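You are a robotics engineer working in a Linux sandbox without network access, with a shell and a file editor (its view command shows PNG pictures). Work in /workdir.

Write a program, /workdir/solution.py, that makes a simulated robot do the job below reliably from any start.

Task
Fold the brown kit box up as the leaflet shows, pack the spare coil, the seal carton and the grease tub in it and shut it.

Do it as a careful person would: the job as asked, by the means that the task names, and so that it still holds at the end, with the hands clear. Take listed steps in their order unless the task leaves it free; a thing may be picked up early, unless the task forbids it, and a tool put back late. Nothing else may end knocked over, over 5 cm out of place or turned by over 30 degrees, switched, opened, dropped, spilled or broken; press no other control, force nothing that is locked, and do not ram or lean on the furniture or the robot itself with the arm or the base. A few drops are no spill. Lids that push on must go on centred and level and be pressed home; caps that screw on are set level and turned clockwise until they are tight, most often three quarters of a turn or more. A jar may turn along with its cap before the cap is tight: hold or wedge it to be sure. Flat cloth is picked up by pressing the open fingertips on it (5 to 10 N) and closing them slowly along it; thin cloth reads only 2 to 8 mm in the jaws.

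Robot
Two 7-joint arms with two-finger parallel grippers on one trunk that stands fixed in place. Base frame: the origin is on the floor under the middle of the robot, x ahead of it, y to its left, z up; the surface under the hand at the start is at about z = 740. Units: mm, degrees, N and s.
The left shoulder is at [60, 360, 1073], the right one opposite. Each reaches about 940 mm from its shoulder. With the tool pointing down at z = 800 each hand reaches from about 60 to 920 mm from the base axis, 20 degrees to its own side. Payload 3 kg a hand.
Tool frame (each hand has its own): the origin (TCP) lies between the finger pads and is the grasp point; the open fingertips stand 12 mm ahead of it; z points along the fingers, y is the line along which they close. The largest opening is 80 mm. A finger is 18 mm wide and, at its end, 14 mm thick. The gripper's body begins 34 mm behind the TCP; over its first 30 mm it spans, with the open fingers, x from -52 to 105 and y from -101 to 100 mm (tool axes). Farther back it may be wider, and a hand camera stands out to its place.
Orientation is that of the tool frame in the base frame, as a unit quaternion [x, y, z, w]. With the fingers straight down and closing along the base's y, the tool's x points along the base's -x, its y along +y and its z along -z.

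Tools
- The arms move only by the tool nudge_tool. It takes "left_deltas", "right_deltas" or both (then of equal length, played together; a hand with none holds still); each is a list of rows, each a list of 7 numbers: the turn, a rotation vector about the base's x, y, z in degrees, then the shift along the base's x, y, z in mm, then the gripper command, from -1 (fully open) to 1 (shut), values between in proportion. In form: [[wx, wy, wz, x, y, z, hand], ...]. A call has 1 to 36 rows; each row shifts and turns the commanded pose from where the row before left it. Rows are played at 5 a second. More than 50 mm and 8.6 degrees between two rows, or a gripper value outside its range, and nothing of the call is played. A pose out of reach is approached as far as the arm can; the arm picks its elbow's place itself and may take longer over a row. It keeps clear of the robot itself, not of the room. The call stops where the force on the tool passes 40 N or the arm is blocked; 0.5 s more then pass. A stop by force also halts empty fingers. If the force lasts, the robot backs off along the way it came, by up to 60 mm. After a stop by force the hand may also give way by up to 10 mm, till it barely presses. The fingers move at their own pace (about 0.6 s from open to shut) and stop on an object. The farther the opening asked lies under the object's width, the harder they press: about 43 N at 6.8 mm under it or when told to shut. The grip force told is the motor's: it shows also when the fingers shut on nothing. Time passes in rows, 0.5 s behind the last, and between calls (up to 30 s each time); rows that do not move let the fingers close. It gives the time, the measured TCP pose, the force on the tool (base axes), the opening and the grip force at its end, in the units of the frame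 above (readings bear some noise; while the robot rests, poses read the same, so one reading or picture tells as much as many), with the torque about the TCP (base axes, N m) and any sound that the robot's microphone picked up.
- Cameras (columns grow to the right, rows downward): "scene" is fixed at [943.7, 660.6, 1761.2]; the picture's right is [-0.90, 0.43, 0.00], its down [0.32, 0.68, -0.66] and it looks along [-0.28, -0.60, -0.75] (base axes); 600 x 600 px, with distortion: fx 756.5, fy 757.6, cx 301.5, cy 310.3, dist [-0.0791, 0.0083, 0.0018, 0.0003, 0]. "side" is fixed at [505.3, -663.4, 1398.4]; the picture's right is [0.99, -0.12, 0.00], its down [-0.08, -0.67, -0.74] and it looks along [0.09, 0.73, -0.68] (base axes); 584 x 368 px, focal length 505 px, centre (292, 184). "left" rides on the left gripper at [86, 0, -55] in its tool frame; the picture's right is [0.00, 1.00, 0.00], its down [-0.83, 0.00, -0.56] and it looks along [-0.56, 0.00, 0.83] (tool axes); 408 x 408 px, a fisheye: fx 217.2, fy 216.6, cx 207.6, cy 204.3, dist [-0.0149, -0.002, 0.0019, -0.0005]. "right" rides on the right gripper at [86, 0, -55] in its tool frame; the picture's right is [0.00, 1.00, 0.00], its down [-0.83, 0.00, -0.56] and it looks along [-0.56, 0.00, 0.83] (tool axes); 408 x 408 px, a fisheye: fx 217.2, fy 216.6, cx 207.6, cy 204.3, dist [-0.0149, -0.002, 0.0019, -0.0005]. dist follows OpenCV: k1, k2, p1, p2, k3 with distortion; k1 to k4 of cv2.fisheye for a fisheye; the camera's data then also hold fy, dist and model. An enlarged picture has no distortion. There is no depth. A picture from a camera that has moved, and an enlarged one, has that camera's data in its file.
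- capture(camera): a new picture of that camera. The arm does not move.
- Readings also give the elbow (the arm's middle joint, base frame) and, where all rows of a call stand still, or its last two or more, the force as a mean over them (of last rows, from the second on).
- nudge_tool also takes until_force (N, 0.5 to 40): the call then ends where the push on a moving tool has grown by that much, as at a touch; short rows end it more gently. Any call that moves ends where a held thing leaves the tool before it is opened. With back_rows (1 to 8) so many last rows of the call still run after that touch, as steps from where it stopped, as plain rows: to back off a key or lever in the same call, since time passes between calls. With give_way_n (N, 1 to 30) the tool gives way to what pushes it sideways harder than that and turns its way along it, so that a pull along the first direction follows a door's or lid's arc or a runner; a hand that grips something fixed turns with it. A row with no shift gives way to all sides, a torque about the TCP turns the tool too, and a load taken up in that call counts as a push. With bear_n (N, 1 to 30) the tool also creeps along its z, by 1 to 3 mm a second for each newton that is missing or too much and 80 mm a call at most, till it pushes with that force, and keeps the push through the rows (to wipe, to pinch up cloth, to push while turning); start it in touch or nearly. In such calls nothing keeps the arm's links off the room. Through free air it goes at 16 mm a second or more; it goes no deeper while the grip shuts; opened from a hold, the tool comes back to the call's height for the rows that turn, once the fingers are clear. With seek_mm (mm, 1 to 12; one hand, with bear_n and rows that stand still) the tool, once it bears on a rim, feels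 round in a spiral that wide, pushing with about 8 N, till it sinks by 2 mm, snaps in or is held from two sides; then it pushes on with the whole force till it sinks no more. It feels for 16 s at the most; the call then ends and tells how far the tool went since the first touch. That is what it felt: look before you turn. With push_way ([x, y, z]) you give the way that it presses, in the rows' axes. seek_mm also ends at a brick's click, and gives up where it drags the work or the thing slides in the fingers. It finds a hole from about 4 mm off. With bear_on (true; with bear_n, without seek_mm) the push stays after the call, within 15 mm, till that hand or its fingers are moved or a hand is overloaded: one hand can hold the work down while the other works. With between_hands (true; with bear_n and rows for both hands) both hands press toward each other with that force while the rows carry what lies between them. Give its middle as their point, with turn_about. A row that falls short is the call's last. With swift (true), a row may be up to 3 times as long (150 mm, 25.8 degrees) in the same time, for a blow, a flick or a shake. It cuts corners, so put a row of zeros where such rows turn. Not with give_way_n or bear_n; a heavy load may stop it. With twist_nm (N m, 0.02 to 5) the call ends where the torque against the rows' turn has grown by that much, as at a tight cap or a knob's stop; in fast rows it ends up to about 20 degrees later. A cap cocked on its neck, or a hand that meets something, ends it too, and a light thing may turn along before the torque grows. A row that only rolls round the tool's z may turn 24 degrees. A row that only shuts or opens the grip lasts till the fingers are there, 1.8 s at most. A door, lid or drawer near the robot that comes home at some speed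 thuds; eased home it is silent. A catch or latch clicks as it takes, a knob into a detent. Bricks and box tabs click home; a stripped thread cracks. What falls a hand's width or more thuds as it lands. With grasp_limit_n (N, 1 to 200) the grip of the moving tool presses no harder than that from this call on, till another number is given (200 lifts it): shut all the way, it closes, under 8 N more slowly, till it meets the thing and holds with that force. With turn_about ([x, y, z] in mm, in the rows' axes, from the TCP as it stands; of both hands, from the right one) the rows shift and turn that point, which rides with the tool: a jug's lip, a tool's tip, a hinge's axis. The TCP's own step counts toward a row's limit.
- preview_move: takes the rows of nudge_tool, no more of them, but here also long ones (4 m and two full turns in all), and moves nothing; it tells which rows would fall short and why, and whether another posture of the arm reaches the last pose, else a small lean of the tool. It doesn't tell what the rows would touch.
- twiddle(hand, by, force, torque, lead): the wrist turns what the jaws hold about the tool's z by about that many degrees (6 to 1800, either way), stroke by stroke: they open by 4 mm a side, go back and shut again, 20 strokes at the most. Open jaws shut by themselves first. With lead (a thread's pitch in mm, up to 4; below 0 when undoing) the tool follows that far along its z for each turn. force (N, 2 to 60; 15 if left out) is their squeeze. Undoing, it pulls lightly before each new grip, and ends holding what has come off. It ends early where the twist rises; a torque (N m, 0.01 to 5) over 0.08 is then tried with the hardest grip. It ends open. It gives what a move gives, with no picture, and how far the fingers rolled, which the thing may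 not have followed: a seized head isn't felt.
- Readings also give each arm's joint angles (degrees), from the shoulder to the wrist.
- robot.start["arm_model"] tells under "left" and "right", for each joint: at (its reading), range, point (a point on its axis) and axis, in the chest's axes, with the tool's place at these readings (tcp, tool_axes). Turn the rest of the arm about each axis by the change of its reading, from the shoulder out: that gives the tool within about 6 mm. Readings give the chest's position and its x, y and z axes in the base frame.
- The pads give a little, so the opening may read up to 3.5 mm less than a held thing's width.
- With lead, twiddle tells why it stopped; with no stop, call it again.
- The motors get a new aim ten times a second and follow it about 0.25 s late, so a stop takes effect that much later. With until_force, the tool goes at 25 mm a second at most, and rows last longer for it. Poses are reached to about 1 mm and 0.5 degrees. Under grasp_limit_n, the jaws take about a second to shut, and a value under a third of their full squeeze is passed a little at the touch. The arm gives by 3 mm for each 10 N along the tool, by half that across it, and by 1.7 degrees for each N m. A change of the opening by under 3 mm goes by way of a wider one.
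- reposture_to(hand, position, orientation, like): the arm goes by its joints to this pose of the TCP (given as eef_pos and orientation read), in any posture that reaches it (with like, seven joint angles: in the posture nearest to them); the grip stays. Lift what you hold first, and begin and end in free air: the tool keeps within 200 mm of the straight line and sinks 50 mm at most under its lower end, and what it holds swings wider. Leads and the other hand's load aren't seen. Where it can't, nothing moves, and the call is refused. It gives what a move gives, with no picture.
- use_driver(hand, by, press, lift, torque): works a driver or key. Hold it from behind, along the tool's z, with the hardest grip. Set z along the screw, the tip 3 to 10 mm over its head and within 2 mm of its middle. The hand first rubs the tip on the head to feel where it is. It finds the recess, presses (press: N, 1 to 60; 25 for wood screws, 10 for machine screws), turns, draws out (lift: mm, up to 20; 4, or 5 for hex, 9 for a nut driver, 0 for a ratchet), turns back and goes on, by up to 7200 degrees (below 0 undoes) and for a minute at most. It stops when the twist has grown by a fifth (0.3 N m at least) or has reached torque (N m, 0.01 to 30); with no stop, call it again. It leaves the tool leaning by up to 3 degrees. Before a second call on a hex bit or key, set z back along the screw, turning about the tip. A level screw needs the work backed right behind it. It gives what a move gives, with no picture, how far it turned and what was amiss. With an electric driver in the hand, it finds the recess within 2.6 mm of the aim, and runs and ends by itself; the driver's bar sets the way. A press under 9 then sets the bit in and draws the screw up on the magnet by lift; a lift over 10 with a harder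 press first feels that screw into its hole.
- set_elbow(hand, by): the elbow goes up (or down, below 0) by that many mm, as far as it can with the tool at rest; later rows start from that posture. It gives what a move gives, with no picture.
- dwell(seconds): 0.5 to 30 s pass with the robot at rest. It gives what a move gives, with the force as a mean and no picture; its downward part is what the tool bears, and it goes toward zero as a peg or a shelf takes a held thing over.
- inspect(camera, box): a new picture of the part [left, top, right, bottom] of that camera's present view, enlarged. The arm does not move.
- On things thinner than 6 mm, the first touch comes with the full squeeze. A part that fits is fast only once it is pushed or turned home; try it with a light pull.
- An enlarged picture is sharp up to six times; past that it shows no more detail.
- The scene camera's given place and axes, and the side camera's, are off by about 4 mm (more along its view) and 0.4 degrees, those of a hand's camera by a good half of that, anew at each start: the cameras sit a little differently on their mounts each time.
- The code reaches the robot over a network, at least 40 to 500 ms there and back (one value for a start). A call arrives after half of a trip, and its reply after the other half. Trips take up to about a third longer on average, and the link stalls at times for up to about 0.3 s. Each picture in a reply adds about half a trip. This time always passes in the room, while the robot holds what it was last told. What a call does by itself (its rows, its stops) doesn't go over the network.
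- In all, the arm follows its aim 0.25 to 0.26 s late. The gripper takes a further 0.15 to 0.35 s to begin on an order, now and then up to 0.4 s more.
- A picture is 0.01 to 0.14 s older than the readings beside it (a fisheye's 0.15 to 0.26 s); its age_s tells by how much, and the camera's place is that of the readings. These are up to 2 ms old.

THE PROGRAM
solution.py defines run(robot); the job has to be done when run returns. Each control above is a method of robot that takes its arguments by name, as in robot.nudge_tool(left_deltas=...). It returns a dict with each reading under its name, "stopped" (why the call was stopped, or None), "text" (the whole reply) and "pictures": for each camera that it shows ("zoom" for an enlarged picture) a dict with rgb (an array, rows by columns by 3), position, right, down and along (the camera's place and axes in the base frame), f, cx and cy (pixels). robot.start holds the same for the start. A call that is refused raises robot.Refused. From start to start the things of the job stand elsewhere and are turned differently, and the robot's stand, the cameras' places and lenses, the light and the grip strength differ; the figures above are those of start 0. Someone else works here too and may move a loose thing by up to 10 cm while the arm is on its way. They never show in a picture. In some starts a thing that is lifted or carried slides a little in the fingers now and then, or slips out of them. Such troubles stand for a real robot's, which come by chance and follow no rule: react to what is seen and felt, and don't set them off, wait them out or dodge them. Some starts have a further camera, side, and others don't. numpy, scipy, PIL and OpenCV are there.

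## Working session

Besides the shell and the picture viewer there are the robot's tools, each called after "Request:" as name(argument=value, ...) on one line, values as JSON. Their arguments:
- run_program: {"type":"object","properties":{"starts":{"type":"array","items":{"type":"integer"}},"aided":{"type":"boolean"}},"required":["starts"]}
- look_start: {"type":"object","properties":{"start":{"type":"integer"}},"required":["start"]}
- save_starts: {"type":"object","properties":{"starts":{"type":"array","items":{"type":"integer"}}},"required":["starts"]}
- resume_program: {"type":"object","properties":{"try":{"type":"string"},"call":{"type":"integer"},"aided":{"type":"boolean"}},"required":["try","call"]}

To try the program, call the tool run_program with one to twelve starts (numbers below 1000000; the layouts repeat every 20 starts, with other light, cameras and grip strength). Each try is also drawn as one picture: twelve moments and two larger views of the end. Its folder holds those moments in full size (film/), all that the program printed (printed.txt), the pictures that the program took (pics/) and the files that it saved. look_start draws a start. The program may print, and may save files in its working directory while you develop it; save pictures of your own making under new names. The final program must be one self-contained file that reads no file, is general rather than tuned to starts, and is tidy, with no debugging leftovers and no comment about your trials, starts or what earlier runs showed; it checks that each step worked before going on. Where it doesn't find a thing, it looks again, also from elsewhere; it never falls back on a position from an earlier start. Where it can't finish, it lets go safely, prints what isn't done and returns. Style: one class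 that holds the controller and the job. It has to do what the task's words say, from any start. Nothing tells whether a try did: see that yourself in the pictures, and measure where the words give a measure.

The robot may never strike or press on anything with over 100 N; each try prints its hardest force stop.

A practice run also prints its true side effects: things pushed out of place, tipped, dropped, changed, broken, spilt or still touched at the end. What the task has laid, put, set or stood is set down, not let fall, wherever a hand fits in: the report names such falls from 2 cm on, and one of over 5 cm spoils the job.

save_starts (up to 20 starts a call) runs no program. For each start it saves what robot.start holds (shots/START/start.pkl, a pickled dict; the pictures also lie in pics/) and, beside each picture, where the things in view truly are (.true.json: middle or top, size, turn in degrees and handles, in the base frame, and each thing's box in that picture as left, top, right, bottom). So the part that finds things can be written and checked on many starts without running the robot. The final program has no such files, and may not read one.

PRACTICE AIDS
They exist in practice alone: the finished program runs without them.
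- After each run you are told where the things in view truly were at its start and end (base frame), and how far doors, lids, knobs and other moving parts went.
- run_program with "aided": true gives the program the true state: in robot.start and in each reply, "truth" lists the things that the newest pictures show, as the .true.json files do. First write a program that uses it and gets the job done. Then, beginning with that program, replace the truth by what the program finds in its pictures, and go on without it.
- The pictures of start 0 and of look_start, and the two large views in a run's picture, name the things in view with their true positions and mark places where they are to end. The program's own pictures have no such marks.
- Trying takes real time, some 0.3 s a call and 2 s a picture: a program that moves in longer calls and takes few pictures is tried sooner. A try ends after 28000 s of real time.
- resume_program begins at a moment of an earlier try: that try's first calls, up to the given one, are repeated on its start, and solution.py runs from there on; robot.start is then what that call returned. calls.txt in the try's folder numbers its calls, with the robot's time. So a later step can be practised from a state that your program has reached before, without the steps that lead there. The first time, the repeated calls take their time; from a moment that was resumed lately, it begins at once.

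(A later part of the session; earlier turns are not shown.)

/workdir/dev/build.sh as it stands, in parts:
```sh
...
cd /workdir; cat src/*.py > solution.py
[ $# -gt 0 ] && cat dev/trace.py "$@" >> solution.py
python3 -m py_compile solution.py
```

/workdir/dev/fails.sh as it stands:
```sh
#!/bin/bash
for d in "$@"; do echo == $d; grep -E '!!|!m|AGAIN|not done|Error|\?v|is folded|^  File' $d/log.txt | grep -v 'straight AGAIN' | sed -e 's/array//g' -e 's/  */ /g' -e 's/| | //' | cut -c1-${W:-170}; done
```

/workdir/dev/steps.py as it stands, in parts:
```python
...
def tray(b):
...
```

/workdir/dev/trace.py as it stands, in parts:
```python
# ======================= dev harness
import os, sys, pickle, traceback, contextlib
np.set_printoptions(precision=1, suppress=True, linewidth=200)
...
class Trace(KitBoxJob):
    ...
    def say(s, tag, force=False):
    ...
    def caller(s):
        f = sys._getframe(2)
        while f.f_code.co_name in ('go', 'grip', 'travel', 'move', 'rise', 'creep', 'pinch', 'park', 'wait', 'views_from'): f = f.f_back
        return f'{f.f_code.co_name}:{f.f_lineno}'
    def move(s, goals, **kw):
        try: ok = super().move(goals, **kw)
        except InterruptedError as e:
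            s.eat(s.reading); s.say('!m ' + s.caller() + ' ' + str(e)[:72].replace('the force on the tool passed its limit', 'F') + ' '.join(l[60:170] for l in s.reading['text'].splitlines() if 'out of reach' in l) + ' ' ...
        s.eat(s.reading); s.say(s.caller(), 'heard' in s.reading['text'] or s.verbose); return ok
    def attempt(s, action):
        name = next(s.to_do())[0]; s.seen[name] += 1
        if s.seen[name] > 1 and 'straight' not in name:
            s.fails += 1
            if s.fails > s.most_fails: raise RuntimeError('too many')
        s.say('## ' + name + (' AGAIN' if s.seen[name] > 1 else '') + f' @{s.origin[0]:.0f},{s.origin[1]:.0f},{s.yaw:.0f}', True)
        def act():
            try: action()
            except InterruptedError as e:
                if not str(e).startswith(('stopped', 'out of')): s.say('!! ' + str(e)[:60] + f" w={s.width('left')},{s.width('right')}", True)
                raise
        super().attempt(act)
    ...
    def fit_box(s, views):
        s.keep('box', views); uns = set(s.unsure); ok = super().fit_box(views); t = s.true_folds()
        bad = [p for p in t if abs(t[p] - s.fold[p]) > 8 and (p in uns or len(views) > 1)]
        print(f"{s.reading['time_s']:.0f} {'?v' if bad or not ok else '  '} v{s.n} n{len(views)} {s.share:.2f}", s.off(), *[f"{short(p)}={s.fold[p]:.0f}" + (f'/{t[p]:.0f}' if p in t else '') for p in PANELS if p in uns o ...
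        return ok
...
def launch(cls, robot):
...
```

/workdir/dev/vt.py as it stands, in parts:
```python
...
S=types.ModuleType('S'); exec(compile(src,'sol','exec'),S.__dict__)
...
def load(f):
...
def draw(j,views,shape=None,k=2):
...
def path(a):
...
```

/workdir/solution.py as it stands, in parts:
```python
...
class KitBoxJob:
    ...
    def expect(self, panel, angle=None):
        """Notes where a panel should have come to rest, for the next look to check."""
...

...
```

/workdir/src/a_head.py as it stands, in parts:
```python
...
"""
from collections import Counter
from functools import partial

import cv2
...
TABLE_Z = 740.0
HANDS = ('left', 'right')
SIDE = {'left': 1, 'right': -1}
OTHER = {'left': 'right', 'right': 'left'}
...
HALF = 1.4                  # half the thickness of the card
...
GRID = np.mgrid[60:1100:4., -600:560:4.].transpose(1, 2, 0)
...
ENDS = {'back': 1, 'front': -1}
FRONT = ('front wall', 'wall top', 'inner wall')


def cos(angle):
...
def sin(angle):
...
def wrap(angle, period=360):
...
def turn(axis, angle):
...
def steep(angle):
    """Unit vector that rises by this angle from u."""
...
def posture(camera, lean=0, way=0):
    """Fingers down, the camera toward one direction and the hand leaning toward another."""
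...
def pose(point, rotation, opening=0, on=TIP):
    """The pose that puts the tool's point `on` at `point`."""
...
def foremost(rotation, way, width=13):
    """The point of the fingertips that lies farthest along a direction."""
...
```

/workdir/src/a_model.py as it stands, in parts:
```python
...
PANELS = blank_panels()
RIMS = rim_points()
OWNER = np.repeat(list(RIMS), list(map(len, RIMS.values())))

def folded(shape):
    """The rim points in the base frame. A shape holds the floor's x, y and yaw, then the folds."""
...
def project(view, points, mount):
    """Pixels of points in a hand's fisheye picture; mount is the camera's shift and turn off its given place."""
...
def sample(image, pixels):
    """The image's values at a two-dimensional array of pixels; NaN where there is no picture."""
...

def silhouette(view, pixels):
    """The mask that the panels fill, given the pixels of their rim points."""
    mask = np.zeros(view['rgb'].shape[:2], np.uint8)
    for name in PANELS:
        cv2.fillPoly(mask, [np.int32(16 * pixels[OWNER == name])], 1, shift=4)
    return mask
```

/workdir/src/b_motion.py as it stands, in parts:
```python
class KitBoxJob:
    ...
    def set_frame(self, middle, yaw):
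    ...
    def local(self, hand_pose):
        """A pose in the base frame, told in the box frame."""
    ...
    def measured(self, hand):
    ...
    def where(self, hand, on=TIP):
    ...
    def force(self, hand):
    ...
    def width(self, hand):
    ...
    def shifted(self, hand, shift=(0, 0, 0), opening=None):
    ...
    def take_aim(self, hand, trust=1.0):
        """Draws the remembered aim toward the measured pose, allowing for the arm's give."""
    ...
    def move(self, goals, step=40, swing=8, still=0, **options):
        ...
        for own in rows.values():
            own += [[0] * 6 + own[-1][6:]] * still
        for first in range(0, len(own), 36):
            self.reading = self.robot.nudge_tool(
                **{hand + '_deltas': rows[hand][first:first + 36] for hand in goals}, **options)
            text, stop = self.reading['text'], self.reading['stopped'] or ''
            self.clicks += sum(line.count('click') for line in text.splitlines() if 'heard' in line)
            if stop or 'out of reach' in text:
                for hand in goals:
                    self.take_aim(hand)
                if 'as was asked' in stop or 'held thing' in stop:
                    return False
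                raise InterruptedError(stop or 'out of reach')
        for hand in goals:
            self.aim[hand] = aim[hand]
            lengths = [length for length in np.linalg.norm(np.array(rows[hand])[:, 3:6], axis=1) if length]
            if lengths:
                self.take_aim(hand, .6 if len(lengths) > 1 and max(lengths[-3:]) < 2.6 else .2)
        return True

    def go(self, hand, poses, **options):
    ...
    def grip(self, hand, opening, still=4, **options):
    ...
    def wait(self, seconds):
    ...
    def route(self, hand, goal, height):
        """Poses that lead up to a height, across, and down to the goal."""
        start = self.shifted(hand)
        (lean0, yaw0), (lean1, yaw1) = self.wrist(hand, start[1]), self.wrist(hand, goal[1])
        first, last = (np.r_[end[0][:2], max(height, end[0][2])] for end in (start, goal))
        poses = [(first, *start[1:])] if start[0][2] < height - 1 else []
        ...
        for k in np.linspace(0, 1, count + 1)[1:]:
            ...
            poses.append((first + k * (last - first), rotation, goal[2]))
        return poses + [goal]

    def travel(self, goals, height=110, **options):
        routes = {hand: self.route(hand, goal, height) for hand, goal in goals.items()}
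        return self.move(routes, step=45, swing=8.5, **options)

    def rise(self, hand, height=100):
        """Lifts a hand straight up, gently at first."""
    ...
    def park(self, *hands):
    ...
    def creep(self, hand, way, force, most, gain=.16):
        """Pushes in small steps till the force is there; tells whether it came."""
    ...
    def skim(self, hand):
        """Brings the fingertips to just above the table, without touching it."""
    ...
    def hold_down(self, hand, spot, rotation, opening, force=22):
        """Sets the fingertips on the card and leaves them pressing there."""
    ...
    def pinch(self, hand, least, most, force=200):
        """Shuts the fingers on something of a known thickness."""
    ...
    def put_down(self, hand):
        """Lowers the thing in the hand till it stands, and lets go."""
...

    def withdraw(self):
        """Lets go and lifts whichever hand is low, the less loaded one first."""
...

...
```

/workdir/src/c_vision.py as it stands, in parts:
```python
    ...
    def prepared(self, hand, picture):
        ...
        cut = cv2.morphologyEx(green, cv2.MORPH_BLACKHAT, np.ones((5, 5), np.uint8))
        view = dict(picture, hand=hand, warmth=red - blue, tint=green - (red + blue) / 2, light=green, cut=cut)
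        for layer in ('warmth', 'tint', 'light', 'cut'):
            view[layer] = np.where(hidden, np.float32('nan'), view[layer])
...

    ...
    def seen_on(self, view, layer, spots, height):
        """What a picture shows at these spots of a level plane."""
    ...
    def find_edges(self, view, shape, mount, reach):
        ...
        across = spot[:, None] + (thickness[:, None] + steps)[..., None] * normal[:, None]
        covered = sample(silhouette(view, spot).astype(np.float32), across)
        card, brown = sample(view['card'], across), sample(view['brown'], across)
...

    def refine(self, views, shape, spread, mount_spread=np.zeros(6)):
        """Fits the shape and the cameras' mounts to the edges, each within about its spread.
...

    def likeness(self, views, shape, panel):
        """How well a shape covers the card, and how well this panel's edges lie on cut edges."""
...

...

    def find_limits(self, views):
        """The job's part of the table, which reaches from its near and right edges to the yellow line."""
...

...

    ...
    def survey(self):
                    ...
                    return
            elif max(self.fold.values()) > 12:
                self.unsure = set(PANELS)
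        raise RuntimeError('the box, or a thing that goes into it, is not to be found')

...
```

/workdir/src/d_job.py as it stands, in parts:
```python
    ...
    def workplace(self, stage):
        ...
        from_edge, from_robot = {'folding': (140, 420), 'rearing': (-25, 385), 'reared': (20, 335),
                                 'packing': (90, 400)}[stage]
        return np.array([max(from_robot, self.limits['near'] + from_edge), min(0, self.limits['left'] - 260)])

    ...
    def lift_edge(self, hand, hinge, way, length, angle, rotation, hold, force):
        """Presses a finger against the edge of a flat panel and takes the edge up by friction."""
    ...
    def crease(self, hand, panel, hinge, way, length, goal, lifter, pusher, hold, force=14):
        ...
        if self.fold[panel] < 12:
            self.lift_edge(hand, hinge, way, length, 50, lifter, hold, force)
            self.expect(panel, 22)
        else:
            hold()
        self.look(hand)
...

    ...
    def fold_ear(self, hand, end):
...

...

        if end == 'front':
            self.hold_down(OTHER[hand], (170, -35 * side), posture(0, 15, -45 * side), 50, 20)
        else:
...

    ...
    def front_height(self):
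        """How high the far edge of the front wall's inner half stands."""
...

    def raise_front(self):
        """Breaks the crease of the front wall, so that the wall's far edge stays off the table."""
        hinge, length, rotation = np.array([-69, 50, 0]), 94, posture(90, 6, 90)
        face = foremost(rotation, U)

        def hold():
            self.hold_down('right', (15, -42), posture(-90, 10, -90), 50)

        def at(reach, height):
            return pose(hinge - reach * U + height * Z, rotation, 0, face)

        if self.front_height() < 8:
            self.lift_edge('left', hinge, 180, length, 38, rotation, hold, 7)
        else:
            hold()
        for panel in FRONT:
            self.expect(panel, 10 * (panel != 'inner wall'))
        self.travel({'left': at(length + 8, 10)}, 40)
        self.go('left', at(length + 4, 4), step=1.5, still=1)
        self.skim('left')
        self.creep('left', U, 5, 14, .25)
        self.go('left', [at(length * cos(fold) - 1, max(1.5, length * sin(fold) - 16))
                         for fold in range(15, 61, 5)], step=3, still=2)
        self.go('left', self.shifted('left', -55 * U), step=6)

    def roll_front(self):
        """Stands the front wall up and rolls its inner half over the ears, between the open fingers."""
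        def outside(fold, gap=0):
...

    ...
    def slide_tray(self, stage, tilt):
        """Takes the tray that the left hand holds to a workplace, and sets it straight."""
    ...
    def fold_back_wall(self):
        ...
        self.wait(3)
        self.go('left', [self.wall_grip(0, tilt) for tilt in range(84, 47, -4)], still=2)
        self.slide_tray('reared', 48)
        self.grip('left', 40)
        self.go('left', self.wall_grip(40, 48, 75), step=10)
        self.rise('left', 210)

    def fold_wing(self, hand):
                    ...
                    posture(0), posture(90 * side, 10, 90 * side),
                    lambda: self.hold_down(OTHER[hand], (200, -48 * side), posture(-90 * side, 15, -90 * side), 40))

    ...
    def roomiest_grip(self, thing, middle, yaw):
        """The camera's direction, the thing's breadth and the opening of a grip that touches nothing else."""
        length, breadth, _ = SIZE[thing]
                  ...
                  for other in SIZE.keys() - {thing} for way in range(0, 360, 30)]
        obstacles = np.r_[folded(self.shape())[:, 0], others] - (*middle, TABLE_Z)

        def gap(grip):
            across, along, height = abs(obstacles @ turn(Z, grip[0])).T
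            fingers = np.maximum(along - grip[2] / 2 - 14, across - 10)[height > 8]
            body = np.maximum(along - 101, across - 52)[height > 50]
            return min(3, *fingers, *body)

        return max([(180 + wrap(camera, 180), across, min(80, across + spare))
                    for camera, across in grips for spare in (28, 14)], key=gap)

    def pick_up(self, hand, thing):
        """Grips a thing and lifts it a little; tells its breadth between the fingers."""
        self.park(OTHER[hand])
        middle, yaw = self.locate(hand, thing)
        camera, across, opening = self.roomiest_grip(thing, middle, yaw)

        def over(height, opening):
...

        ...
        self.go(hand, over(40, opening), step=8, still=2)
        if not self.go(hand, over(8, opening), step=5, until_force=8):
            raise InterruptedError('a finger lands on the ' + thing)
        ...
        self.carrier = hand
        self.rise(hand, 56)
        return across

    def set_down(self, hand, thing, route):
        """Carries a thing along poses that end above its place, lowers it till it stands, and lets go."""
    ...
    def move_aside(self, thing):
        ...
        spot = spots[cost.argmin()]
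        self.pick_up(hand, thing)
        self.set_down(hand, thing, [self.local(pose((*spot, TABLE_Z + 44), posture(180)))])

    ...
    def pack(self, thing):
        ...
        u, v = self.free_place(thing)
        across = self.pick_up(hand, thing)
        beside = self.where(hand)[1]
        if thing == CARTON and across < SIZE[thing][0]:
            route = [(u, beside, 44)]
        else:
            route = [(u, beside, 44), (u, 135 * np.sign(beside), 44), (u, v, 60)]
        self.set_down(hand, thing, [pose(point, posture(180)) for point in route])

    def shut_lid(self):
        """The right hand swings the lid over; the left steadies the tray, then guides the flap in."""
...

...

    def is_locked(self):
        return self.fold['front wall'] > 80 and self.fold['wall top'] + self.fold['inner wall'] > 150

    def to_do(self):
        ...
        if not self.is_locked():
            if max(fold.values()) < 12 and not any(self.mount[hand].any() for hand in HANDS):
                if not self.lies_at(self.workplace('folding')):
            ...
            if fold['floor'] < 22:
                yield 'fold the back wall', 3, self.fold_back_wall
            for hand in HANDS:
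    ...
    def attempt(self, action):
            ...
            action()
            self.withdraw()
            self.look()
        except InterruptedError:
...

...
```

View /tmp/m.png

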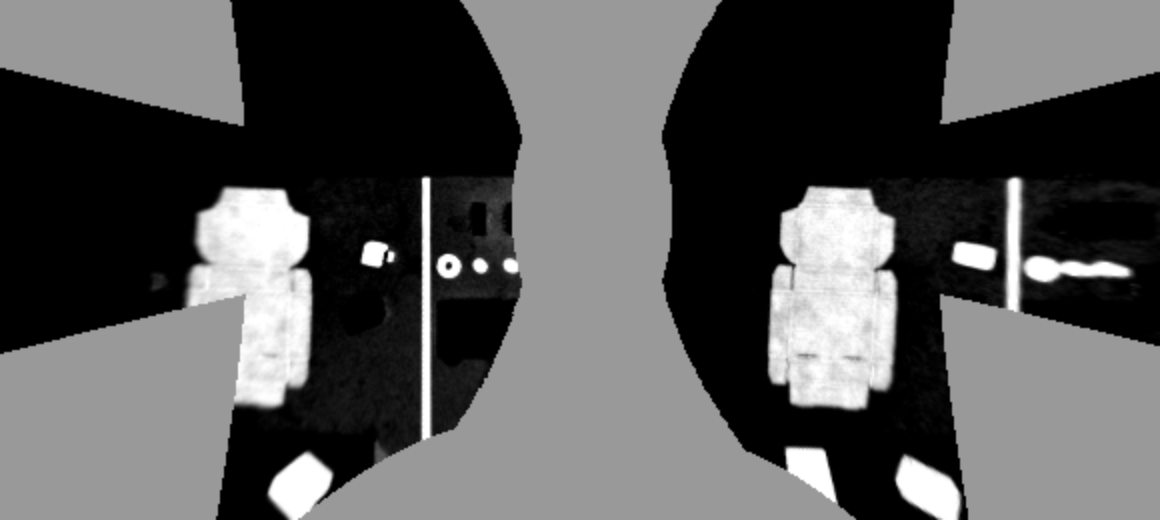

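```bash
cd /workdir; cp -r src dev/src_047; python3 - <<'E'
import re
p='src/c_vision.py'; s=open(p).read()
a=s.index('    def likeness('); b=s.index('    def find_limits(')
s=s[:a]+'''    def likeness(self, views, shape, ear):
        """How well a shape covers the card, and how well an ear's edges lie on cut edges."""
        total, points = 0, folded(shape)[:, 0]
        for view in views:
            pixels = project(view, points, self.mount[view['hand']])
            total += np.nansum(view['card'][silhouette(view['card'].shape, pixels) > 0] - .5)
            if ear:
                free = pixels[PARTS[ear]][abs(RIMS[ear][:, 0, 0]) > 67]
                total += 12 * np.nansum(np.sqrt(sample(view['cut'], free[None]).clip(0, .5)))
        return total

    def vary(self, views, shape, k, values, ear=None):
        """The shape with the best of these values for its k-th number."""
        shapes, expected = np.tile(shape, (len(values), 1)), self.shape()[k]
        shapes[:, k] = values
        return max(shapes, key=lambda other: self.likeness(views, other, ear) - .2 * abs(other[k] - expected))

    def swing(self, views, shape, panels):
        """Tries each of these panels at all its angles."""
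        for k, panel in enumerate(PANELS, 3):
            if panel in panels and 'ear' in panel:
                shape = self.vary(views, shape, k, range(-60, 94, 3), panel)
            elif panel in panels:
                shape = self.vary(views, shape, k, range(0, 100, 3))
        return shape

    def search(self, views):
        """The place and yaw, anywhere on the table, at which the flat blank covers the most card."""
        card = np.nansum([self.seen_on(view, 'card', GRID, 0) - .5 for view in views], axis=0)
        flat, best = np.zeros(len(PANELS)), []
        for yaw in range(0, 360, 3):
            blank = silhouette((141, 141), folded(np.r_[0, 0, yaw, flat])[:, 0, 1::-1] / 4 + 70)
            cover = cv2.filter2D(card, -1, np.float32(blank), borderType=cv2.BORDER_CONSTANT)
            best.append((cover.max(), *GRID.reshape(-1, 2)[cover.argmax()], yaw))
        return np.r_[max(best)[1:], flat]

    def fits(self, views):
        """Fits of the box: first as it should be, then as it may be after a shove or a mishap."""
        def spread(panels):
            return np.r_[30, 30, 10, [8 if panel in panels else 3 if self.fold[panel] > 5 else .5 for panel in PANELS]]

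        if self.is_flat() and not self.unsure:
            yield self.refine(views, self.search(views), spread(()))
            return
        shape = self.refine(views, self.shape(), spread(self.unsure))[1]
        shape = self.swing(views, np.r_[shape[:3], self.shape()[3:]], self.unsure)
        yield self.refine(views, shape, spread(self.unsure))
        for panels in (self.unsure, self.unsure | set(HINGED if self.is_locked() else ())):
            for shape in (shape, self.shape()):
                for _ in range(3):
                    for k, stride in enumerate((5, 5, 2)):
                        shape = self.vary(views, shape, k, shape[k] + stride * np.arange(-20, 21))
                    shape = self.swing(views, shape, panels)
                yield self.refine(views, shape, spread(panels))

    def fit_box(self, views):
        """Finds the box and its folds in these pictures; tells whether that worked."""
        best, best_shape = 0, None
        for share, shape, _ in self.fits(views):
            if share > best + .03:
                best, best_shape = share, shape
            if best > .9:
                break
        if best < .6:
            return False
        self.set_frame(best_shape[:2], best_shape[2])
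        self.fold, self.unsure = dict(zip(PANELS, best_shape[3:])), set()
        return True

'''+s[b:]
s=s.replace("silhouette(view, spot)","silhouette(view['card'].shape, spot)")
s=s.replace("""            elif max(self.fold.values()) > 12:
                self.unsure = set(PANELS)
""","")
s=s.replace("warmth=red - blue, tint=green - (red + blue) / 2, light=green, cut=cut","warmth=red - blue, tint=green - (red + blue) / 2, cut=cut").replace("('warmth', 'tint', 'light', 'cut')","('warmth', 'tint', 'cut')")
open(p,'w').write(s)
p='src/a_model.py'; s=open(p).read()
s=s.replace("OWNER = np.repeat(list(RIMS), list(map(len, RIMS.values())))","PARTS = {name: np.repeat(list(RIMS), list(map(len, RIMS.values()))) == name for name in PANELS}")
s=s.replace("def silhouette(view, pixels):","def silhouette(size, pixels):").replace("np.zeros(view['rgb'].shape[:2], np.uint8)","np.zeros(size, np.uint8)").replace("""    for name in PANELS:
        cv2.fillPoly(mask, [np.int32(16 * pixels[OWNER == name])], 1, shift=4)""","""    for part in PARTS.values():
        cv2.fillPoly(mask, [np.int32(16 * pixels[part])], 1, shift=4)""")
open(p,'w').write(s)
p='src/a_head.py'; s=open(p).read()
s=s.replace("FRONT = ('front wall', 'wall top', 'inner wall')\n","FRONT = ('front wall', 'wall top', 'inner wall')\nHINGED = ('floor', 'back wall', 'lid', 'flap', 'left wing', 'right wing')     # free to swing on a locked tray\n")
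open(p,'w').write(s)
p='src/d_job.py'; s=open(p).read()
s=s.replace("""    def is_locked(self):""","""    def is_flat(self):
        return max(self.fold.values()) < 12

    def is_locked(self):""").replace("if max(fold.values()) < 12 and not","if self.is_flat() and not")
open(p,'w').write(s)
E
grep -n OWNER src/*; python3 dev/vt.py 47/218/1 47/218/6 47/219/51 47/211/40 47/211/29 47/201/43 47/204/42 47/204/44 47/204/46 47/207/46 47/205/42 47/213/27
```

```text
218/v001 2 True 0.82 e -2 -3 0 yaw177 t4.7
218/v006 2 True 0.73 e -3 -3 0 yaw177 t4.6
219/v051 2 True 0.77 e 0 0 0 yaw-1 t22.7 *bw=67/51 lfe=77/90 *l=23/44 *f=70/47
211/v040 2 True 0.98 e 0 -1 0 yaw-5 t13.0 rs=95/89 *f=62/60 lw=51/100
211/v029 2 True 0.96 e 0 -1 0 yaw0 t1.4 *bw=39/36 rs=96/89 iw=90/97 *fl=-0/0
201/v043 2 True 0.80 e -1 -0 0 yaw-1 t21.4 rw=72/93 *f=50/38 *bw=62/51 *l=24/40 lw=74/94
204/v042 2 True 0.82 e -5 0 0 yaw1 t22.1 *bw=42/80 *l=65/56 *f=4/-2
204/v044 2 True 0.85 e -5 0 0 yaw0 t22.2 rw=101/90 *bw=53/53 *l=52/56 *f=5/-1
204/v046 2 True 0.85 e -3 0 -0 yaw-0 t21.5 rw=102/87 *bw=56/53 *l=49/56 *f=4/-1
207/v046 2 True 0.78 e -5 -1 -1 yaw-1 t22.2 lfe=83/90 iw=90/97 *bw=56/51 *l=33/43 *f=47/42
205/v042 2 True 1.00 e 1 1 -0 yaw-0 t1.4 *bw=88/87 lbe=83/89 iw=90/96 *l=91/95 *f=46/85
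213/v027 2 True 1.00 e 0 1 -1 yaw-1 t1.0 fw=-1/14 iw=0/8
```

```bash
cd /workdir; python3 - <<'E'
import sys; sys.path.insert(0,'/workdir/dev')
from vt import *
ims=[]
for a in ('47/219/51','47/204/42'):
    j,d,views=load(path(a))
    t=np.r_[d['pose'][0][:2],d['pose'][1],[d['true'].get(p,j.fold[p]) for p in S.PANELS]]
    sh,s2,_=j.refine(views,t,np.r_[5,5,2,np.full(len(S.PANELS),3)]); print(sh,s2-t)
    ims.append(np.hstack(draw(j,views,s2)))
cv2.imwrite('/tmp/m.png',np.vstack(ims))
E
```

```text
0.6864274570982839 [-5.5  0.3 -0.1  0.1  6.5  0.   0.   1.6 -4.7  5.5  1.7 -0.2  0.  -0.4  1.1 -0.1  0.  -1.2]
0.5918367346938775 [  7.9   0.8   0.4   1.  -11.7   0.2   0.  -11.2   0.7   0.    1.2   0.    0.    0.    0.4   0.1   0.    0. ]
```

View /tmp/m.png

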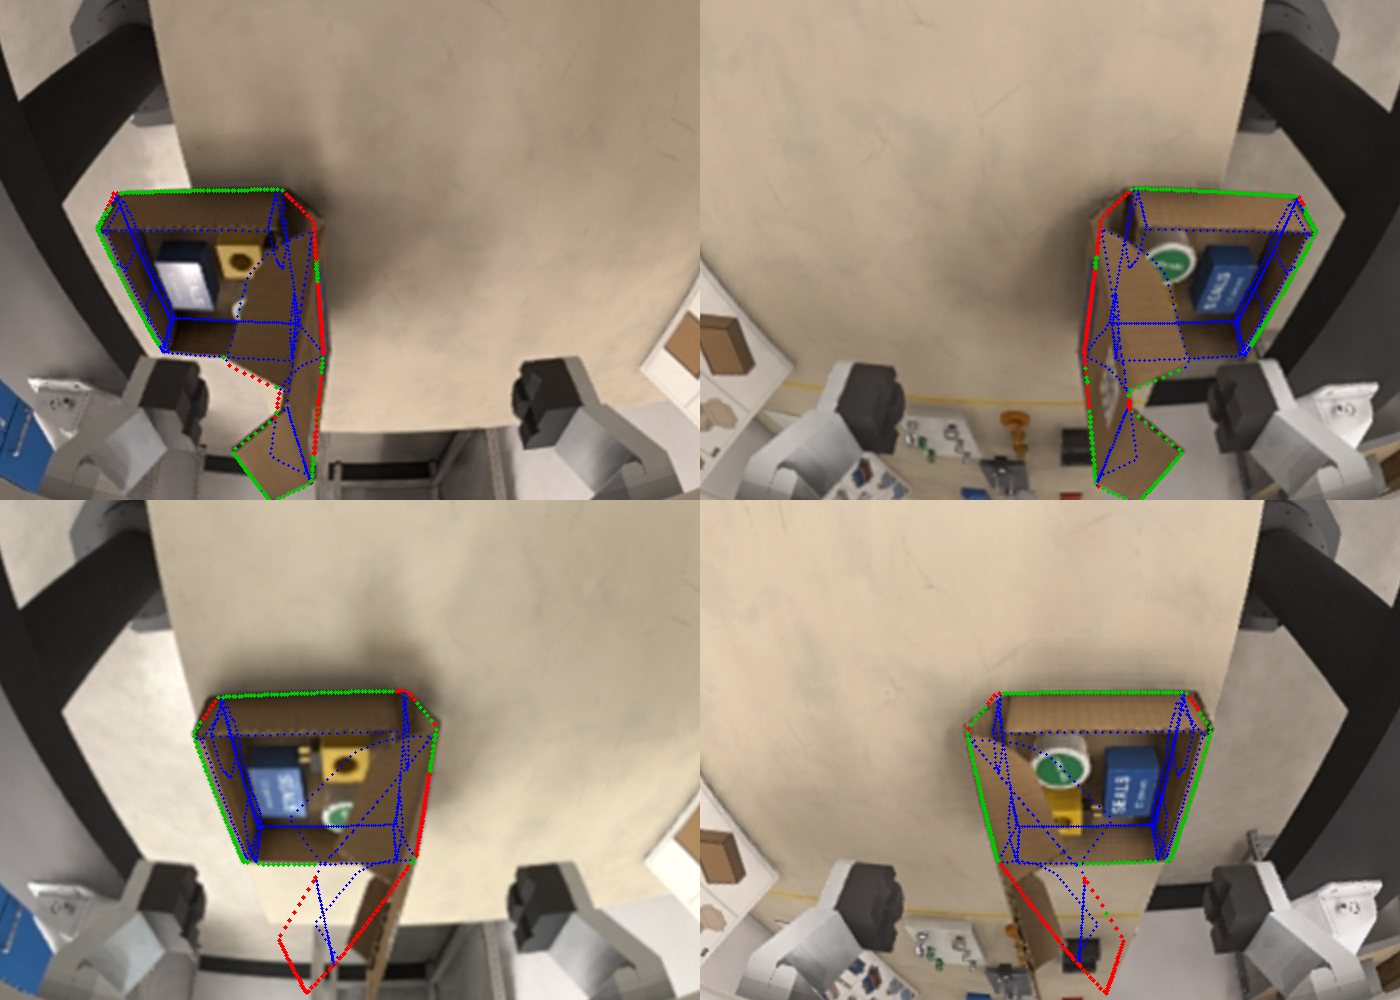

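```bash
cd /workdir/runs; sed -n '900p;738p;745p' 047_start202/solution.py; awk '$1>=800 && $1<=862' 047_start202/log.txt | cut -c1-190 | tail -14; echo; awk '$1>=610 && $1<=672' 047_start209/log.txt | cut -c1-120; echo; awk '$1>=870 && $1<=955' 047_start211/log.txt | cut -c1-120 | tail -8; echo; grep -E 'coil|tub' 047_start219/log.txt | sed -e 's/array//g' -e 's/  */ /g' | cut -c1-140
```

```text
        self.creep(hand, -out, force, 12)
        self.go(hand, self.shifted(hand, (length * (1 - cos(angle)) + 9) * out), step=5)
        self.rise('right')
802 roll_front:886 | iw=48 | d-8,-0,1 
804 roll_front:887 | iw=64 wt=94 | d-3,-0,1 L-1,0,3
806 roll_front:888 | iw=109 wt=71 | d4,0,1 L-1,1,3
812 roll_front:892 | iw=106 wt=75 | d4,0,1 L-2,3,14
814 roll_front:892 | iw=100 wt=80 | d4,-1,1 L-4,3,19 heard: click, click
840 roll_front:899 | iw=96 wt=85 | d4,0,1 L1,-1,7 R-0,-3,25
844 !m roll_front:900 out of reachow 6 (row 6: the arm would meet the other arm; short by 26.0 mm and 0.0 degrees)[-65. -58.  62.] | | d4,0,1 L-1,-0,6
845 !m withdraw:393 out of reachow 3 (row 3: the arm would meet the other arm; short by 3.0 mm and 0.0 degrees)[-65. -58.  63.] | | d4,0,1 L-1,1,6
846 !m withdraw:393 out of reachow 4 (row 4: the arm would meet the other arm; short by 4.0 mm and 0.0 degrees)[-65. -58.  63.] | | d4,0,1 L-1,0,6
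848 !m withdraw:393 out of reachow 3 (row 3: the arm would meet the other arm; short by 3.0 mm and 0.0 degrees)[-65. -58.  63.] | | d4,0,1 L1,-0,6
851 look:647 | | d25,45,4  heard: thud
851    v27 n2 0.99 d1,-1,1 fw=90/89 wt=91/85 iw=90/94 lfe=93/90 rfe=93/90
851 ## fold the back wall @452,31,1 | | d1,-1,1  heard: thud

616    v27 n1 0.86 d-0,-1,1
619 roll_front:878 | fw=0 iw=-4 wt=8 | d-0,0,1 R-5,-4,20
627 roll_front:881 | fw=6 wt=13 | d-0,0,1 R-4,-3,20
653 roll_front:888 | lfe=90 | d2,-1,-0 
653 !! the fingers do not hold what they should w=2.8,77.7 | | d2,-1,-0 
655 withdraw:390 | lfe=87 | d2,-1,-0 
672    v28 n2 1.00 d-0,-0,-0 fw=7/7 wt=7/13 iw=5/-2 lfe=89/87 rfe=85/84
672 ## lock the front wall AGAIN @458,-2,-3 | | d-0,-0,-0 

923 lift_edge:745 | lw=24 | d0,2,-0 R-3,-3,20
928    v31 n1 0.97 d1,3,0 lw=23/24
935 overfold:760 | lw=90 | d1,3,0 L0,6,0 R-4,-3,21
939 overfold:762 | lw=110 | d1,3,0 L-1,3,1 R-3,-4,20
948 overfold:764 | lw=64 | d1,3,0 R-4,-3,22
952 withdraw:393 | fl=38 l=4 | d-1,3,0 
955 ?v v32 n2 0.97 d-1,1,0 wt=93/82 lw=68/64 rs=97/89
955 ## fold the left wing AGAIN @381,-0,-0 | | d-1,1,0 

4 ## move the spare coil aside @548,-62,-13 | | d-1,-0,-0 
14 v2 spare coil False (([742.1, 143.8]), 63) ([745.0, 146.0, 754.0], -26.0, 0)
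17 v3 spare coil False (([741.3, 140.8]), 63) ([745.0, 146.0, 754.0], -26.0, 0)
1017 ## pack the grease tub @442,-5,0 | | d1,-1,-0 
1024 v33 grease tub False (([ 506.2, -336.8]), 90) ([506.0, -337.0, 754.0], 171.0, 0)
1026 v34 grease tub False (([ 505.9, -336.4]), 315) ([506.0, -337.0, 754.0], 171.0, 0)
1039 !! the grease tub has slipped out w=79.9,12.9 | | d1,-1,-0 
1057 ## pack the grease tub AGAIN @442,-5,0 | | d1,-1,-0 
1063 v36 grease tub False (([ 473.2, -256.5]), 90) ([474.0, -256.0, 754.0], 169.0, 0)
1065 v37 grease tub False (([ 473.2, -255.8]), 90) ([474.0, -256.0, 754.0], 169.0, 0)
1091 ## pack the spare coil @443,-11,-0 | | d0,-0,0 
1098 v39 spare coil False (([692.2, 213. ]), 360) ([697.0, 211.0, 754.0], -90.0, 0)
1100 v40 spare coil False (([691.5, 213. ]), 360) ([697.0, 211.0, 754.0], -90.0, 0)
1104 !! a finger lands on the spare coil w=63.7,79.9 | | d0,-0,0 
1119 ## pack the spare coil AGAIN @443,-11,-0 | | d0,-0,0 
1126 v42 spare coil False (([692.2, 213. ]), 360) ([697.0, 211.0, 754.0], -90.0, 0)
1128 v43 spare coil False (([691.5, 212.2]), 360) ([697.0, 211.0, 754.0], -90.0, 0)
1132 !! a finger lands on the spare coil w=63.8,79.9 | | d0,-0,0 
1146 ## pack the spare coil AGAIN @443,-11,-0 | | d0,-0,0 
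1153 v45 spare coil False (([692.2, 213. ]), 360) ([697.0, 211.0, 754.0], -90.0, 0)
1155 v46 spare coil False (([691.5, 213. ]), 360) ([697.0, 211.0, 754.0], -90.0, 0)
1315 ## move the grease tub aside @373,-9,179 | | d9,0,-0 
1324 v52 grease tub False (([396.8, -35.2]), 90) ([396.0, -35.0, 756.0], 166.0, 0)
1326 v53 grease tub False (([396. , -32.2]), 180) ([394.0, -32.0, 756.0], 166.0, 0)
1342 ## move the grease tub aside AGAIN @365,1,178 | | d2,0,0 
1350 v55 grease tub False (([389.2, -32.2]), 90) ([389.0, -32.0, 756.0], 164.0, 0)
1353 v56 grease tub False (([390.8, -33.8]), 90) ([389.0, -32.0, 756.0], 164.0, 0)
1373 ## move the grease tub aside AGAIN @388,-298,-159 | | d30,3,3 
1382 v58 grease tub False (([ 396. , -341.3]), 135) ([395.0, -341.0, 756.0], -151.0, 0)
1385 v59 grease tub False (([ 397.5, -342.8]), 90) ([395.0, -341.0, 756.0], -151.0, 0)
1406 ## move the grease tub aside AGAIN @556,-355,-23 | | d5,-21,-88 
1416 v61 grease tub False (([ 623.2, -353.2]), 270) ([623.0, -353.0, 756.0], -111.0, 0)
1420 v62 grease tub False (([ 621.8, -356.2]), 135) ([623.0, -353.0, 756.0], -111.0, 0)
```

```bash
cd /workdir; python3 - <<'E'
import json,glob,numpy as np
for s in range(20):
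    T={}
    for f in glob.glob(f'shots/{s}/**/*.true.json',recursive=True):
        d=json.load(open(f)); d=d if isinstance(d,list) else d.get('things',d)
        for k,t in enumerate(d): T[(t['name'],tuple(t.get('centre',t.get('top'))))]=t
    o=[]; it=[]
    for (n,c),t in T.items():
        if 'kit box' in n: continue
        if n in('spare coil','seal carton','grease tub'): it.append(f'{n[:3]}{c[0]:.0f},{c[1]:.0f}'); continue
        if 'size' in t and 150<c[1]<480: o.append((c[1]-min(t['size'][:2])/2,c[0],c[2]+t['size'][2]/2-740,n[:10]))
    o=[a for a in sorted(o) if a[2]>45][:2]
    print(s,*sorted(it),'|',*[f'{n}@{x:.0f},{y:.0f}h{h:.0f}' for y,x,h,n in o])
E
```

```text
0 gre635,-268 sea693,196 spa527,181 | lifting ey@688,398h58
1 gre425,-312 sea531,97 spa427,167 | lifting ey@588,248h58
2 gre370,-325 sea621,98 spa474,64 | lifting ey@588,298h58
3 gre563,-177 sea359,291 spa663,337 | lifting ey@588,398h58
4 gre629,-245 sea719,180 spa573,183 | lifting ey@688,348h58
5 gre516,-310 sea637,60 spa360,112 | lifting ey@588,248h58
6 gre731,-208 sea448,188 spa554,274 | lifting ey@688,348h58
7 gre458,-159 sea377,203 spa591,187 | lifting ey@588,298h58
8 gre505,-140 sea546,239 spa686,205 | lifting ey@688,348h58
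9 gre482,-263 sea676,196 spa700,80 | lifting ey@638,348h58
10 gre574,-288 sea715,163 spa565,165 | lifting ey@688,298h58
11 gre458,-99 sea663,307 spa424,155 | lifting ey@688,398h58
12 gre412,-257 sea573,278 spa373,263 | lifting ey@588,348h58
13 gre653,-320 sea493,162 spa616,134 | lifting ey@738,248h58
14 gre526,-262 sea534,322 spa456,232 | lifting ey@688,398h58
15 gre601,-244 sea602,189 spa431,193 | lifting ey@638,298h58
16 gre550,-339 sea581,73 spa670,158 | lifting ey@588,298h58
17 gre609,-229 sea680,170 spa395,175 | lifting ey@638,348h58
18 gre618,-287 sea679,137 spa563,164 |
19 gre506,-337 sea470,219 spa745,145 | lifting ey@688,298h58
```

```bash
cd /workdir; python3 - <<'E'
def sub(p, pairs):
    s=open(p).read()
    for a,b in pairs:
        assert s.count(a)==1,(p,a,s.count(a)); s=s.replace(a,b)
    open(p,'w').write(s)
def between(p,a,b,new):
    s=open(p).read(); i=s.index(a); k=s.index(b,i) if b else len(s); open(p,'w').write(s[:i]+new+s[k:])
sub('src/a_head.py',[("from collections import Counter\n","from collections import Counter\nfrom contextlib import suppress\n"),
 ("HINGED = ('floor', 'back wall', 'lid', 'flap', 'left wing', 'right wing')     # free to swing on a locked tray","HINGED = ('floor', 'back wall', 'lid', 'flap')      # these still swing once the tray is locked")])
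sub('src/b_motion.py',[
("""        for hand in goals:
            self.aim[hand] = aim[hand]
""","""        for hand in goals:
            self.aim[hand] = aim[hand]
            if np.linalg.norm(aim[hand][0] - self.measured(hand)[0]) > 7 + .35 * np.linalg.norm(self.force(hand)):
                self.take_aim(hand)
                raise InterruptedError('a hand falls short')
"""),
("""        routes = {hand: self.route(hand, goal, height) for hand, goal in goals.items()}
        return self.move(routes, step=45, swing=8.5, **options)
""","""        \"\"\"Goes across at a height, and down to the goal only when the fingers are at their opening.\"\"\"
        self.move({hand: self.route(hand, goal, height) for hand, goal in goals.items()},
                  step=45, swing=8.5, **options)
        for hand, (_, _, opening) in goals.items():
            if hand != self.carrier and abs(self.width(hand) - opening) > 3:
                self.grip(hand, opening, 6, grasp_limit_n=200)
        if any(position[2] < height for position, _, _ in goals.values()):
            self.move(goals, **options)
"""),
("up to a height, across, and down to the goal.","up to a height and across, to above the goal."),
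("        return poses + [goal]\n","        return poses\n"),
])
between('src/b_motion.py','    def withdraw(self):',None,'''    def release(self, hand, height):
        """Lets go and lifts the hand if it is low."""
        if hand == self.carrier:
            self.put_down(hand)
        if self.opening[hand] == 0 and self.width(hand) > 1.5:
            self.grip(hand, min(80, self.width(hand) + 20))
            self.go(hand, self.shifted(hand, -50 * self.shifted(hand)[1][:, 2]), step=8)
        if self.shifted(hand)[0][2] < height - 3:
            self.rise(hand, height)

    def by_load(self):
        return sorted(HANDS, key=lambda hand: self.force(hand)[2])

    def reset_arm(self, hand):
        with suppress(self.robot.Refused):
            self.reading = self.robot.reposture_to(
                hand=hand, position=[480, 280 * SIDE[hand], TABLE_Z + 260], orientation=[0, 1, 0, 0],
                like=self.robot.start[hand + '_joint angles'])
        self.take_aim(hand)

    def recover(self):
        """After a blocked move: frees the hands and brings the arms back to their first posture."""
        for height in (110, 110, 200, 200):
            for hand in self.by_load():
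                with suppress(InterruptedError):
                    self.release(hand, height)
        for hand in HANDS:
            if self.where(hand)[2] > 90:
                self.reset_arm(hand)

''')
sub('src/d_job.py',[
("'packing': (90, 400)","'packing': (120, 430)"),
("""            self.lift_edge(hand, hinge, way, length, 50, lifter, hold, force)
            self.expect(panel, 22)
""","""            self.expect(panel, 22)
            self.lift_edge(hand, hinge, way, length, 50, lifter, hold, force)
"""),
("self.hold_down(OTHER[hand], (170, -35 * side), posture(0, 15, -45 * side), 50, 20)",
 "self.hold_down(OTHER[hand], (155 + 15 * side, -35 * side), posture(0, 15, -45 * side), 50, 20)"),
("""        self.rise('right')
        self.park('right')

    def wall_grip""","""        self.go('right', [self.shifted('right', shift) for shift in (4 * Z, 16 * Z, 24 * Z - 60 * V)], step=10)
        self.park('right')

    def wall_grip"""),
("""for tilt in range(84, 47, -4)], still=2)
        self.slide_tray('reared', 48)
        self.grip('left', 40)
        self.go('left', self.wall_grip(40, 48, 75), step=10)""","""for tilt in range(84, 43, -4)], still=2)
        self.slide_tray('reared', 43)
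        self.grip('left', 40)
        self.go('left', self.wall_grip(40, 43, 75), step=10)"""),
("(200, -48 * side), posture(-90 * side, 15, -90 * side), 40))","(200, -54 * side), posture(-90 * side, 18, -90 * side), 40))"),
("yield 'fold the back wall', 3,","yield 'fold the back wall', 5,"),
("""            self.withdraw()
""","""            for hand in self.by_load():
                self.release(hand, 110)
"""),
# things
("""        obstacles = np.r_[folded(self.shape())[:, 0], others] - (*middle, TABLE_Z)
""","""        beyond = [(middle[0] + x, self.limits['left'] + 50, TABLE_Z + 60) for x in range(-120, 121, 10)]
        obstacles = np.r_[folded(self.shape())[:, 0], others, beyond] - (*middle, TABLE_Z)
"""),
("""        return max([(180 + wrap(camera, 180), across, min(80, across + spare))
                    for camera, across in grips for spare in (28, 14)], key=gap)
""","""        return max([(180 + wrap(camera, 180), across, min(80, across + spare), tips)
                    for tips in (8, 17) for camera, across in grips for spare in (28, 14)], key=gap)
"""),
("""across - 10)[height > 8]""","""across - 10)[height > grip[3]]"""),
("""across - 52)[height > 50]""","""across - 52)[height > grip[3] + 44]"""),
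("The camera's direction, the thing's breadth and the opening of a grip that touches nothing else.","A grip that touches nothing else: camera direction, the thing's breadth, opening and tip height."),
("tells its breadth between the fingers.","tells its breadth there, and how high it is held."),
("camera, across, opening = self.roomiest_grip","camera, across, opening, tips = self.roomiest_grip"),
("over(8, opening)","over(tips, opening)"),
("""        self.rise(hand, 56)
        return across
""","""        self.rise(hand, 48 + tips)
        return across, tips
"""),
("""        self.pick_up(hand, thing)
        self.set_down(hand, thing, [self.local(pose((*spot, TABLE_Z + 44), posture(180)))])""",
"""        _, tips = self.pick_up(hand, thing)
        self.set_down(hand, thing, [self.local(pose((*spot, TABLE_Z + 36 + tips), posture(-90 * SIDE[hand])))])"""),
("across = self.pick_up(hand, thing)","across, tips = self.pick_up(hand, thing)"),
("route = [(u, beside, 44)]\n","route = [(u, beside, 36)]\n"),
("[(u, beside, 44), (u, 135 * np.sign(beside), 44), (u, v, 60)]","[(u, beside, 36), (u, 135 * np.sign(beside), 36), (u, v, 52)]"),
("[pose(point, posture(180)) for point in route]","[pose(point + tips * Z, posture(180)) for point in route]"),
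])
between('src/d_job.py','    def raise_front(self):','    def roll_front(self):','''    def raise_front(self):
        """Breaks the crease of the front wall, so that the wall's far edge stays off the table."""
        hinge, length, rotation = np.array([-69, -50, 0]), 94, posture(-90, 6, -90)
        face = foremost(rotation, U)

        def hold():
            self.hold_down('left', (15, 42), posture(90, 10, 90), 50)

        def at(reach, height):
            return pose(hinge - reach * U + height * Z, rotation, 0, face)

        flat = self.front_height() < 8
        for panel in FRONT:
            self.expect(panel, 10 * (panel != 'inner wall'))
        if flat:
            self.lift_edge('right', hinge, 180, length, 38, rotation, hold, 7)
        else:
            hold()
        self.travel({'right': at(length + 8, 10)}, 40)
        self.go('right', at(length + 4, 4), step=1.5, still=1)
        self.skim('right')
        self.creep('right', U, 5, 14, .25)
        self.go('right', [at(length * cos(fold) - 1, max(1.5, length * sin(fold) - 16))
                          for fold in range(15, 61, 5)], step=3, still=2)
        self.go('right', self.shifted('right', -55 * U), step=6)

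''')
between('src/d_job.py','    def shut_lid(self):','    def is_flat(self):','''    def swing_lid(self):
        """The right hand swings the lid over till the flap is near the front wall; the left steadies the tray."""
        slant, creased = posture(180, 35, 180), self.fold['lid'] > 20
        start = self.fold['back wall'] + self.fold['lid'] - 3

        def on_lid(angle):
            if creased:     # pushed near its crease, it takes the back wall along
                wall, reach, lean = np.interp(angle, (start, 150), (self.fold['back wall'], 90)), 35, 45
            else:
                wall, reach = min(angle - self.fold['lid'], 90), np.interp(angle, (75, 120, 155), (108, 90, 38))
                lean = np.interp(angle, (35, 60, 80, 130), (7, 15, 15, 40))
            rotation, normal = posture(0, lean), steep(angle - 90)
            root = 69 * U + HALF * (Z + normal) + 43.5 * steep(wall)
            point = reach * steep(angle) if angle >= 75 or creased else 129 * steep(angle) + 14 * rotation[:, 2]
            return pose(root + point, rotation, 50, foremost(rotation, -normal, 0))

        def astride(height, opening):
            return pose((-28, 81.5, 25) + height * steep(125), slant, opening)

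        def ahead(u, z):
            return pose((u, 0, z), slant, 50, foremost(slant, U, 0))

        position, rotation, opening = on_lid(start)
        self.travel({'left': astride(50, 30), 'right': (position + 16 * U, rotation, opening)}, 205 if creased else 165)
        self.go('left', astride(0, 30), step=6, still=1)
        self.pinch('left', 1, 5)
        self.unsure |= {'back wall', 'lid', 'flap'}
        self.go('right', [on_lid(angle) for angle in np.linspace(start, 120, 30)], step=8, still=2)
        self.grip('left', 22)
        self.go('left', [astride(45, 22), ahead(-100, 75), ahead(-90, 40)], step=12)
        self.go('left', ahead(-71, 38), step=2)
        self.go('right', [on_lid(angle) for angle in range(123, 158, 2)], step=4, still=2)
        self.go('left', [ahead(-100, 42), ahead(-100, 112)], step=8)

    def shut_lid(self):
        """The left hand, a finger on the flap and one on the lid, tucks the flap in; the right backs the wall."""
        slant, backing = posture(90, 22, 180), posture(0, 40)

        def behind(u, z):
            return pose((u, 0, z), backing, 50, foremost(backing, -U, 0))

        def on_flap(lid, flap, gap=0):
            point = (69 * U + 44.9 * Z + 128 * steep(lid) + 16 * steep(lid + flap)
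                     + (HALF + gap) * steep(lid + flap - 90))
            return pose(point, slant, 30, (0, -15 - 13 * (lid + flap < 202), 12))

        def on_lid(angle):
            return pose((69 - 112 * cos(angle - 180), 0, 46.3 + 112 * sin(angle)), slant, 44, (0, 22, 12))

        flap = self.fold['flap']
        self.swing_lid()
        self.travel({'left': on_flap(155, flap, 14)}, 135)
        self.go('left', on_flap(155, flap, -1), step=2, still=1)
        self.go('right', [self.shifted('right', 14 * steep(65)), behind(88, 70), behind(80, 38)], step=8)
        self.go('right', behind(70.4, 38), step=2, still=1)
        self.go('left', [on_flap(156, at) for at in np.linspace(flap, 85, 6)], step=1.2)
        for lid, flap in ((158, 105), (161, 112), (165, 112), (168, 106)):
            self.go('left', on_flap(lid, flap), step=1.2, still=1)
        self.go('right', [behind(85, 40), behind(110, 120)], step=8)
        self.go('left', self.shifted('left', (-21, 0, -5)), step=1.5, still=1)
        self.grip('left', 44)
        for angle in (172, 175, 178, 180, 182):
            self.go('left', on_lid(angle), step=1, still=2)
            if self.force('left')[2] > 15:
                break
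        self.wait(3)
        self.fold.update({'back wall': 88, 'lid': 92, 'flap': 88})
        self.go('left', self.shifted('left', 45 * steep(112)), step=2)
        self.wait(5)

''')
sub('dev/trace.py',[
("""    def move(s, goals, **kw):
""","""    def swivel(s, h):
        m = s.robot.start['arm_model'][h]; R = np.eye(3); t = np.zeros(3); P = []; A = []
        for at, p, x, a in zip(m['at'], m['point'], m['axis'], s.reading[h + '_joint angles']):
            p = R @ p + t; x = R @ x; P.append(p); A.append(x); D = turn(x, a - at); R = D @ R; t = D @ (t - p) + p
        w = P[4] + A[4] * (A[4] @ (P[5] - P[4])); sh = P[0] + A[0] * (A[0] @ (P[1] - P[0])); d = (w - sh) / np.linalg.norm(w - sh)
        side = np.cross(Z, d); side /= np.linalg.norm(side); e = P[3] - sh
        return SIDE[h] * np.degrees(np.arctan2(e @ side, e @ np.cross(d, side)))
    def arms(s): return 'sw' + ','.join(f'{s.swivel(h):.0f}' for h in HANDS)
    def margin(s, goals):
        if len(goals) > 1 or max(s.where(h)[2] for h in HANDS) > 140: return
        h, = goals; d = s.measured(OTHER[h])[0] - s.measured(h)[0]; d[2] = 0
        if np.linalg.norm(d) > 330: return
        if np.linalg.norm(s.where(h) - s.probed) < 12: return
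        s.probed = s.where(h); d *= 4 / np.linalg.norm(d); out = []
        for w in (d, (0, -4 * SIDE[h], 0), (0, 0, 4)):
            t = s.robot.preview_move(**{h + '_deltas': [[0, 0, 0, *map(float, w), 0]] * 6})['text']
            m = re.search(r'row (\\d+): [a-z ]*other arm', t); out.append(4 * int(m[1]) if m else 99)
        if min(out) < 99: print(f"{s.reading['time_s']:.0f} ~g", s.caller(), h, out, s.where(h).round(), s.arms(), flush=True)
    probed = 0
    def move(s, goals, **kw):
"""),
("s.say(s.caller(), 'heard' in s.reading['text'] or s.verbose); return ok","s.say(s.caller(), 'heard' in s.reading['text'] or s.verbose); s.margin(goals); return ok"),
("'wait', 'views_from')","'wait', 'views_from', 'margin')"),
("import os, sys,","import os, re, sys,"),
("' '.join(str(s.where(h).round()) for h in goals), True)","' '.join(str(s.where(h).round()) for h in goals) + s.arms(), True)"),
("{s.yaw:.0f}', True)","{s.yaw:.0f} ' + s.arms(), True)"),
("""        bad = [p for p in t if abs(t[p] - s.fold[p]) > 8 and""","""        s.share = s.refine(views, s.shape(), np.r_[.01, np.zeros(len(PANELS) + 2)])[0]
        bad = [p for p in t if abs(t[p] - s.fold[p]) > 11 + 4 * (p == 'wall top') and"""),
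])
E
cat > dev/e.py <<'E'
def run(robot): launch(Trace, robot)
E
sed -i "s/!!|!m|/!!|!m|~g|/" dev/fails.sh; dev/build.sh dev/e.py; python3 -m pyflakes solution.py 2>/dev/null | head; grep -n "travel(" src/*.py | cut -c1-150
```

```text
src/b_motion.py:139:    def travel(self, goals, height=110, **options):
src/b_motion.py:155:        self.travel({hand: self.local(pose((450, 330 * SIDE[hand], TABLE_Z + 210),
src/b_motion.py:191:        self.travel({hand: standing(np.r_[spot, 12], rotation, opening)}, 100)
src/c_vision.py:220:        self.travel(goals, height, still=2)
src/d_job.py:23:        self.travel({hand: on_blank(hand, -.05, -.5) for hand in HANDS})
src/d_job.py:45:        self.travel({hand: beside(6, 14)})
src/d_job.py:70:        self.travel({hand: at(length + 10, 8)})
src/d_job.py:118:        self.travel({hand: behind(-70)})
src/d_job.py:135:        self.travel(beside(20))
src/d_job.py:163:        self.travel({'right': at(length + 8, 10)}, 40)
src/d_job.py:190:        self.travel({'left': outside(15, 12)})
src/d_job.py:209:        self.travel({'right': standing(np.array([-65, -120, 70]), rotation)})
src/d_job.py:222:        self.travel({'left': self.wall_grip(44, tilt, 80)}, 190)
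src/d_job.py:306:            self.travel({hand: goal}, goal[0][2], still=2)
src/d_job.py:400:        self.travel({'left': astride(50, 30), 'right': (position + 16 * U, rotation, opening)}, 205 if creased else 165)
src/d_job.py:428:        self.travel({'left': on_flap(155, flap, 14)}, 135)
```

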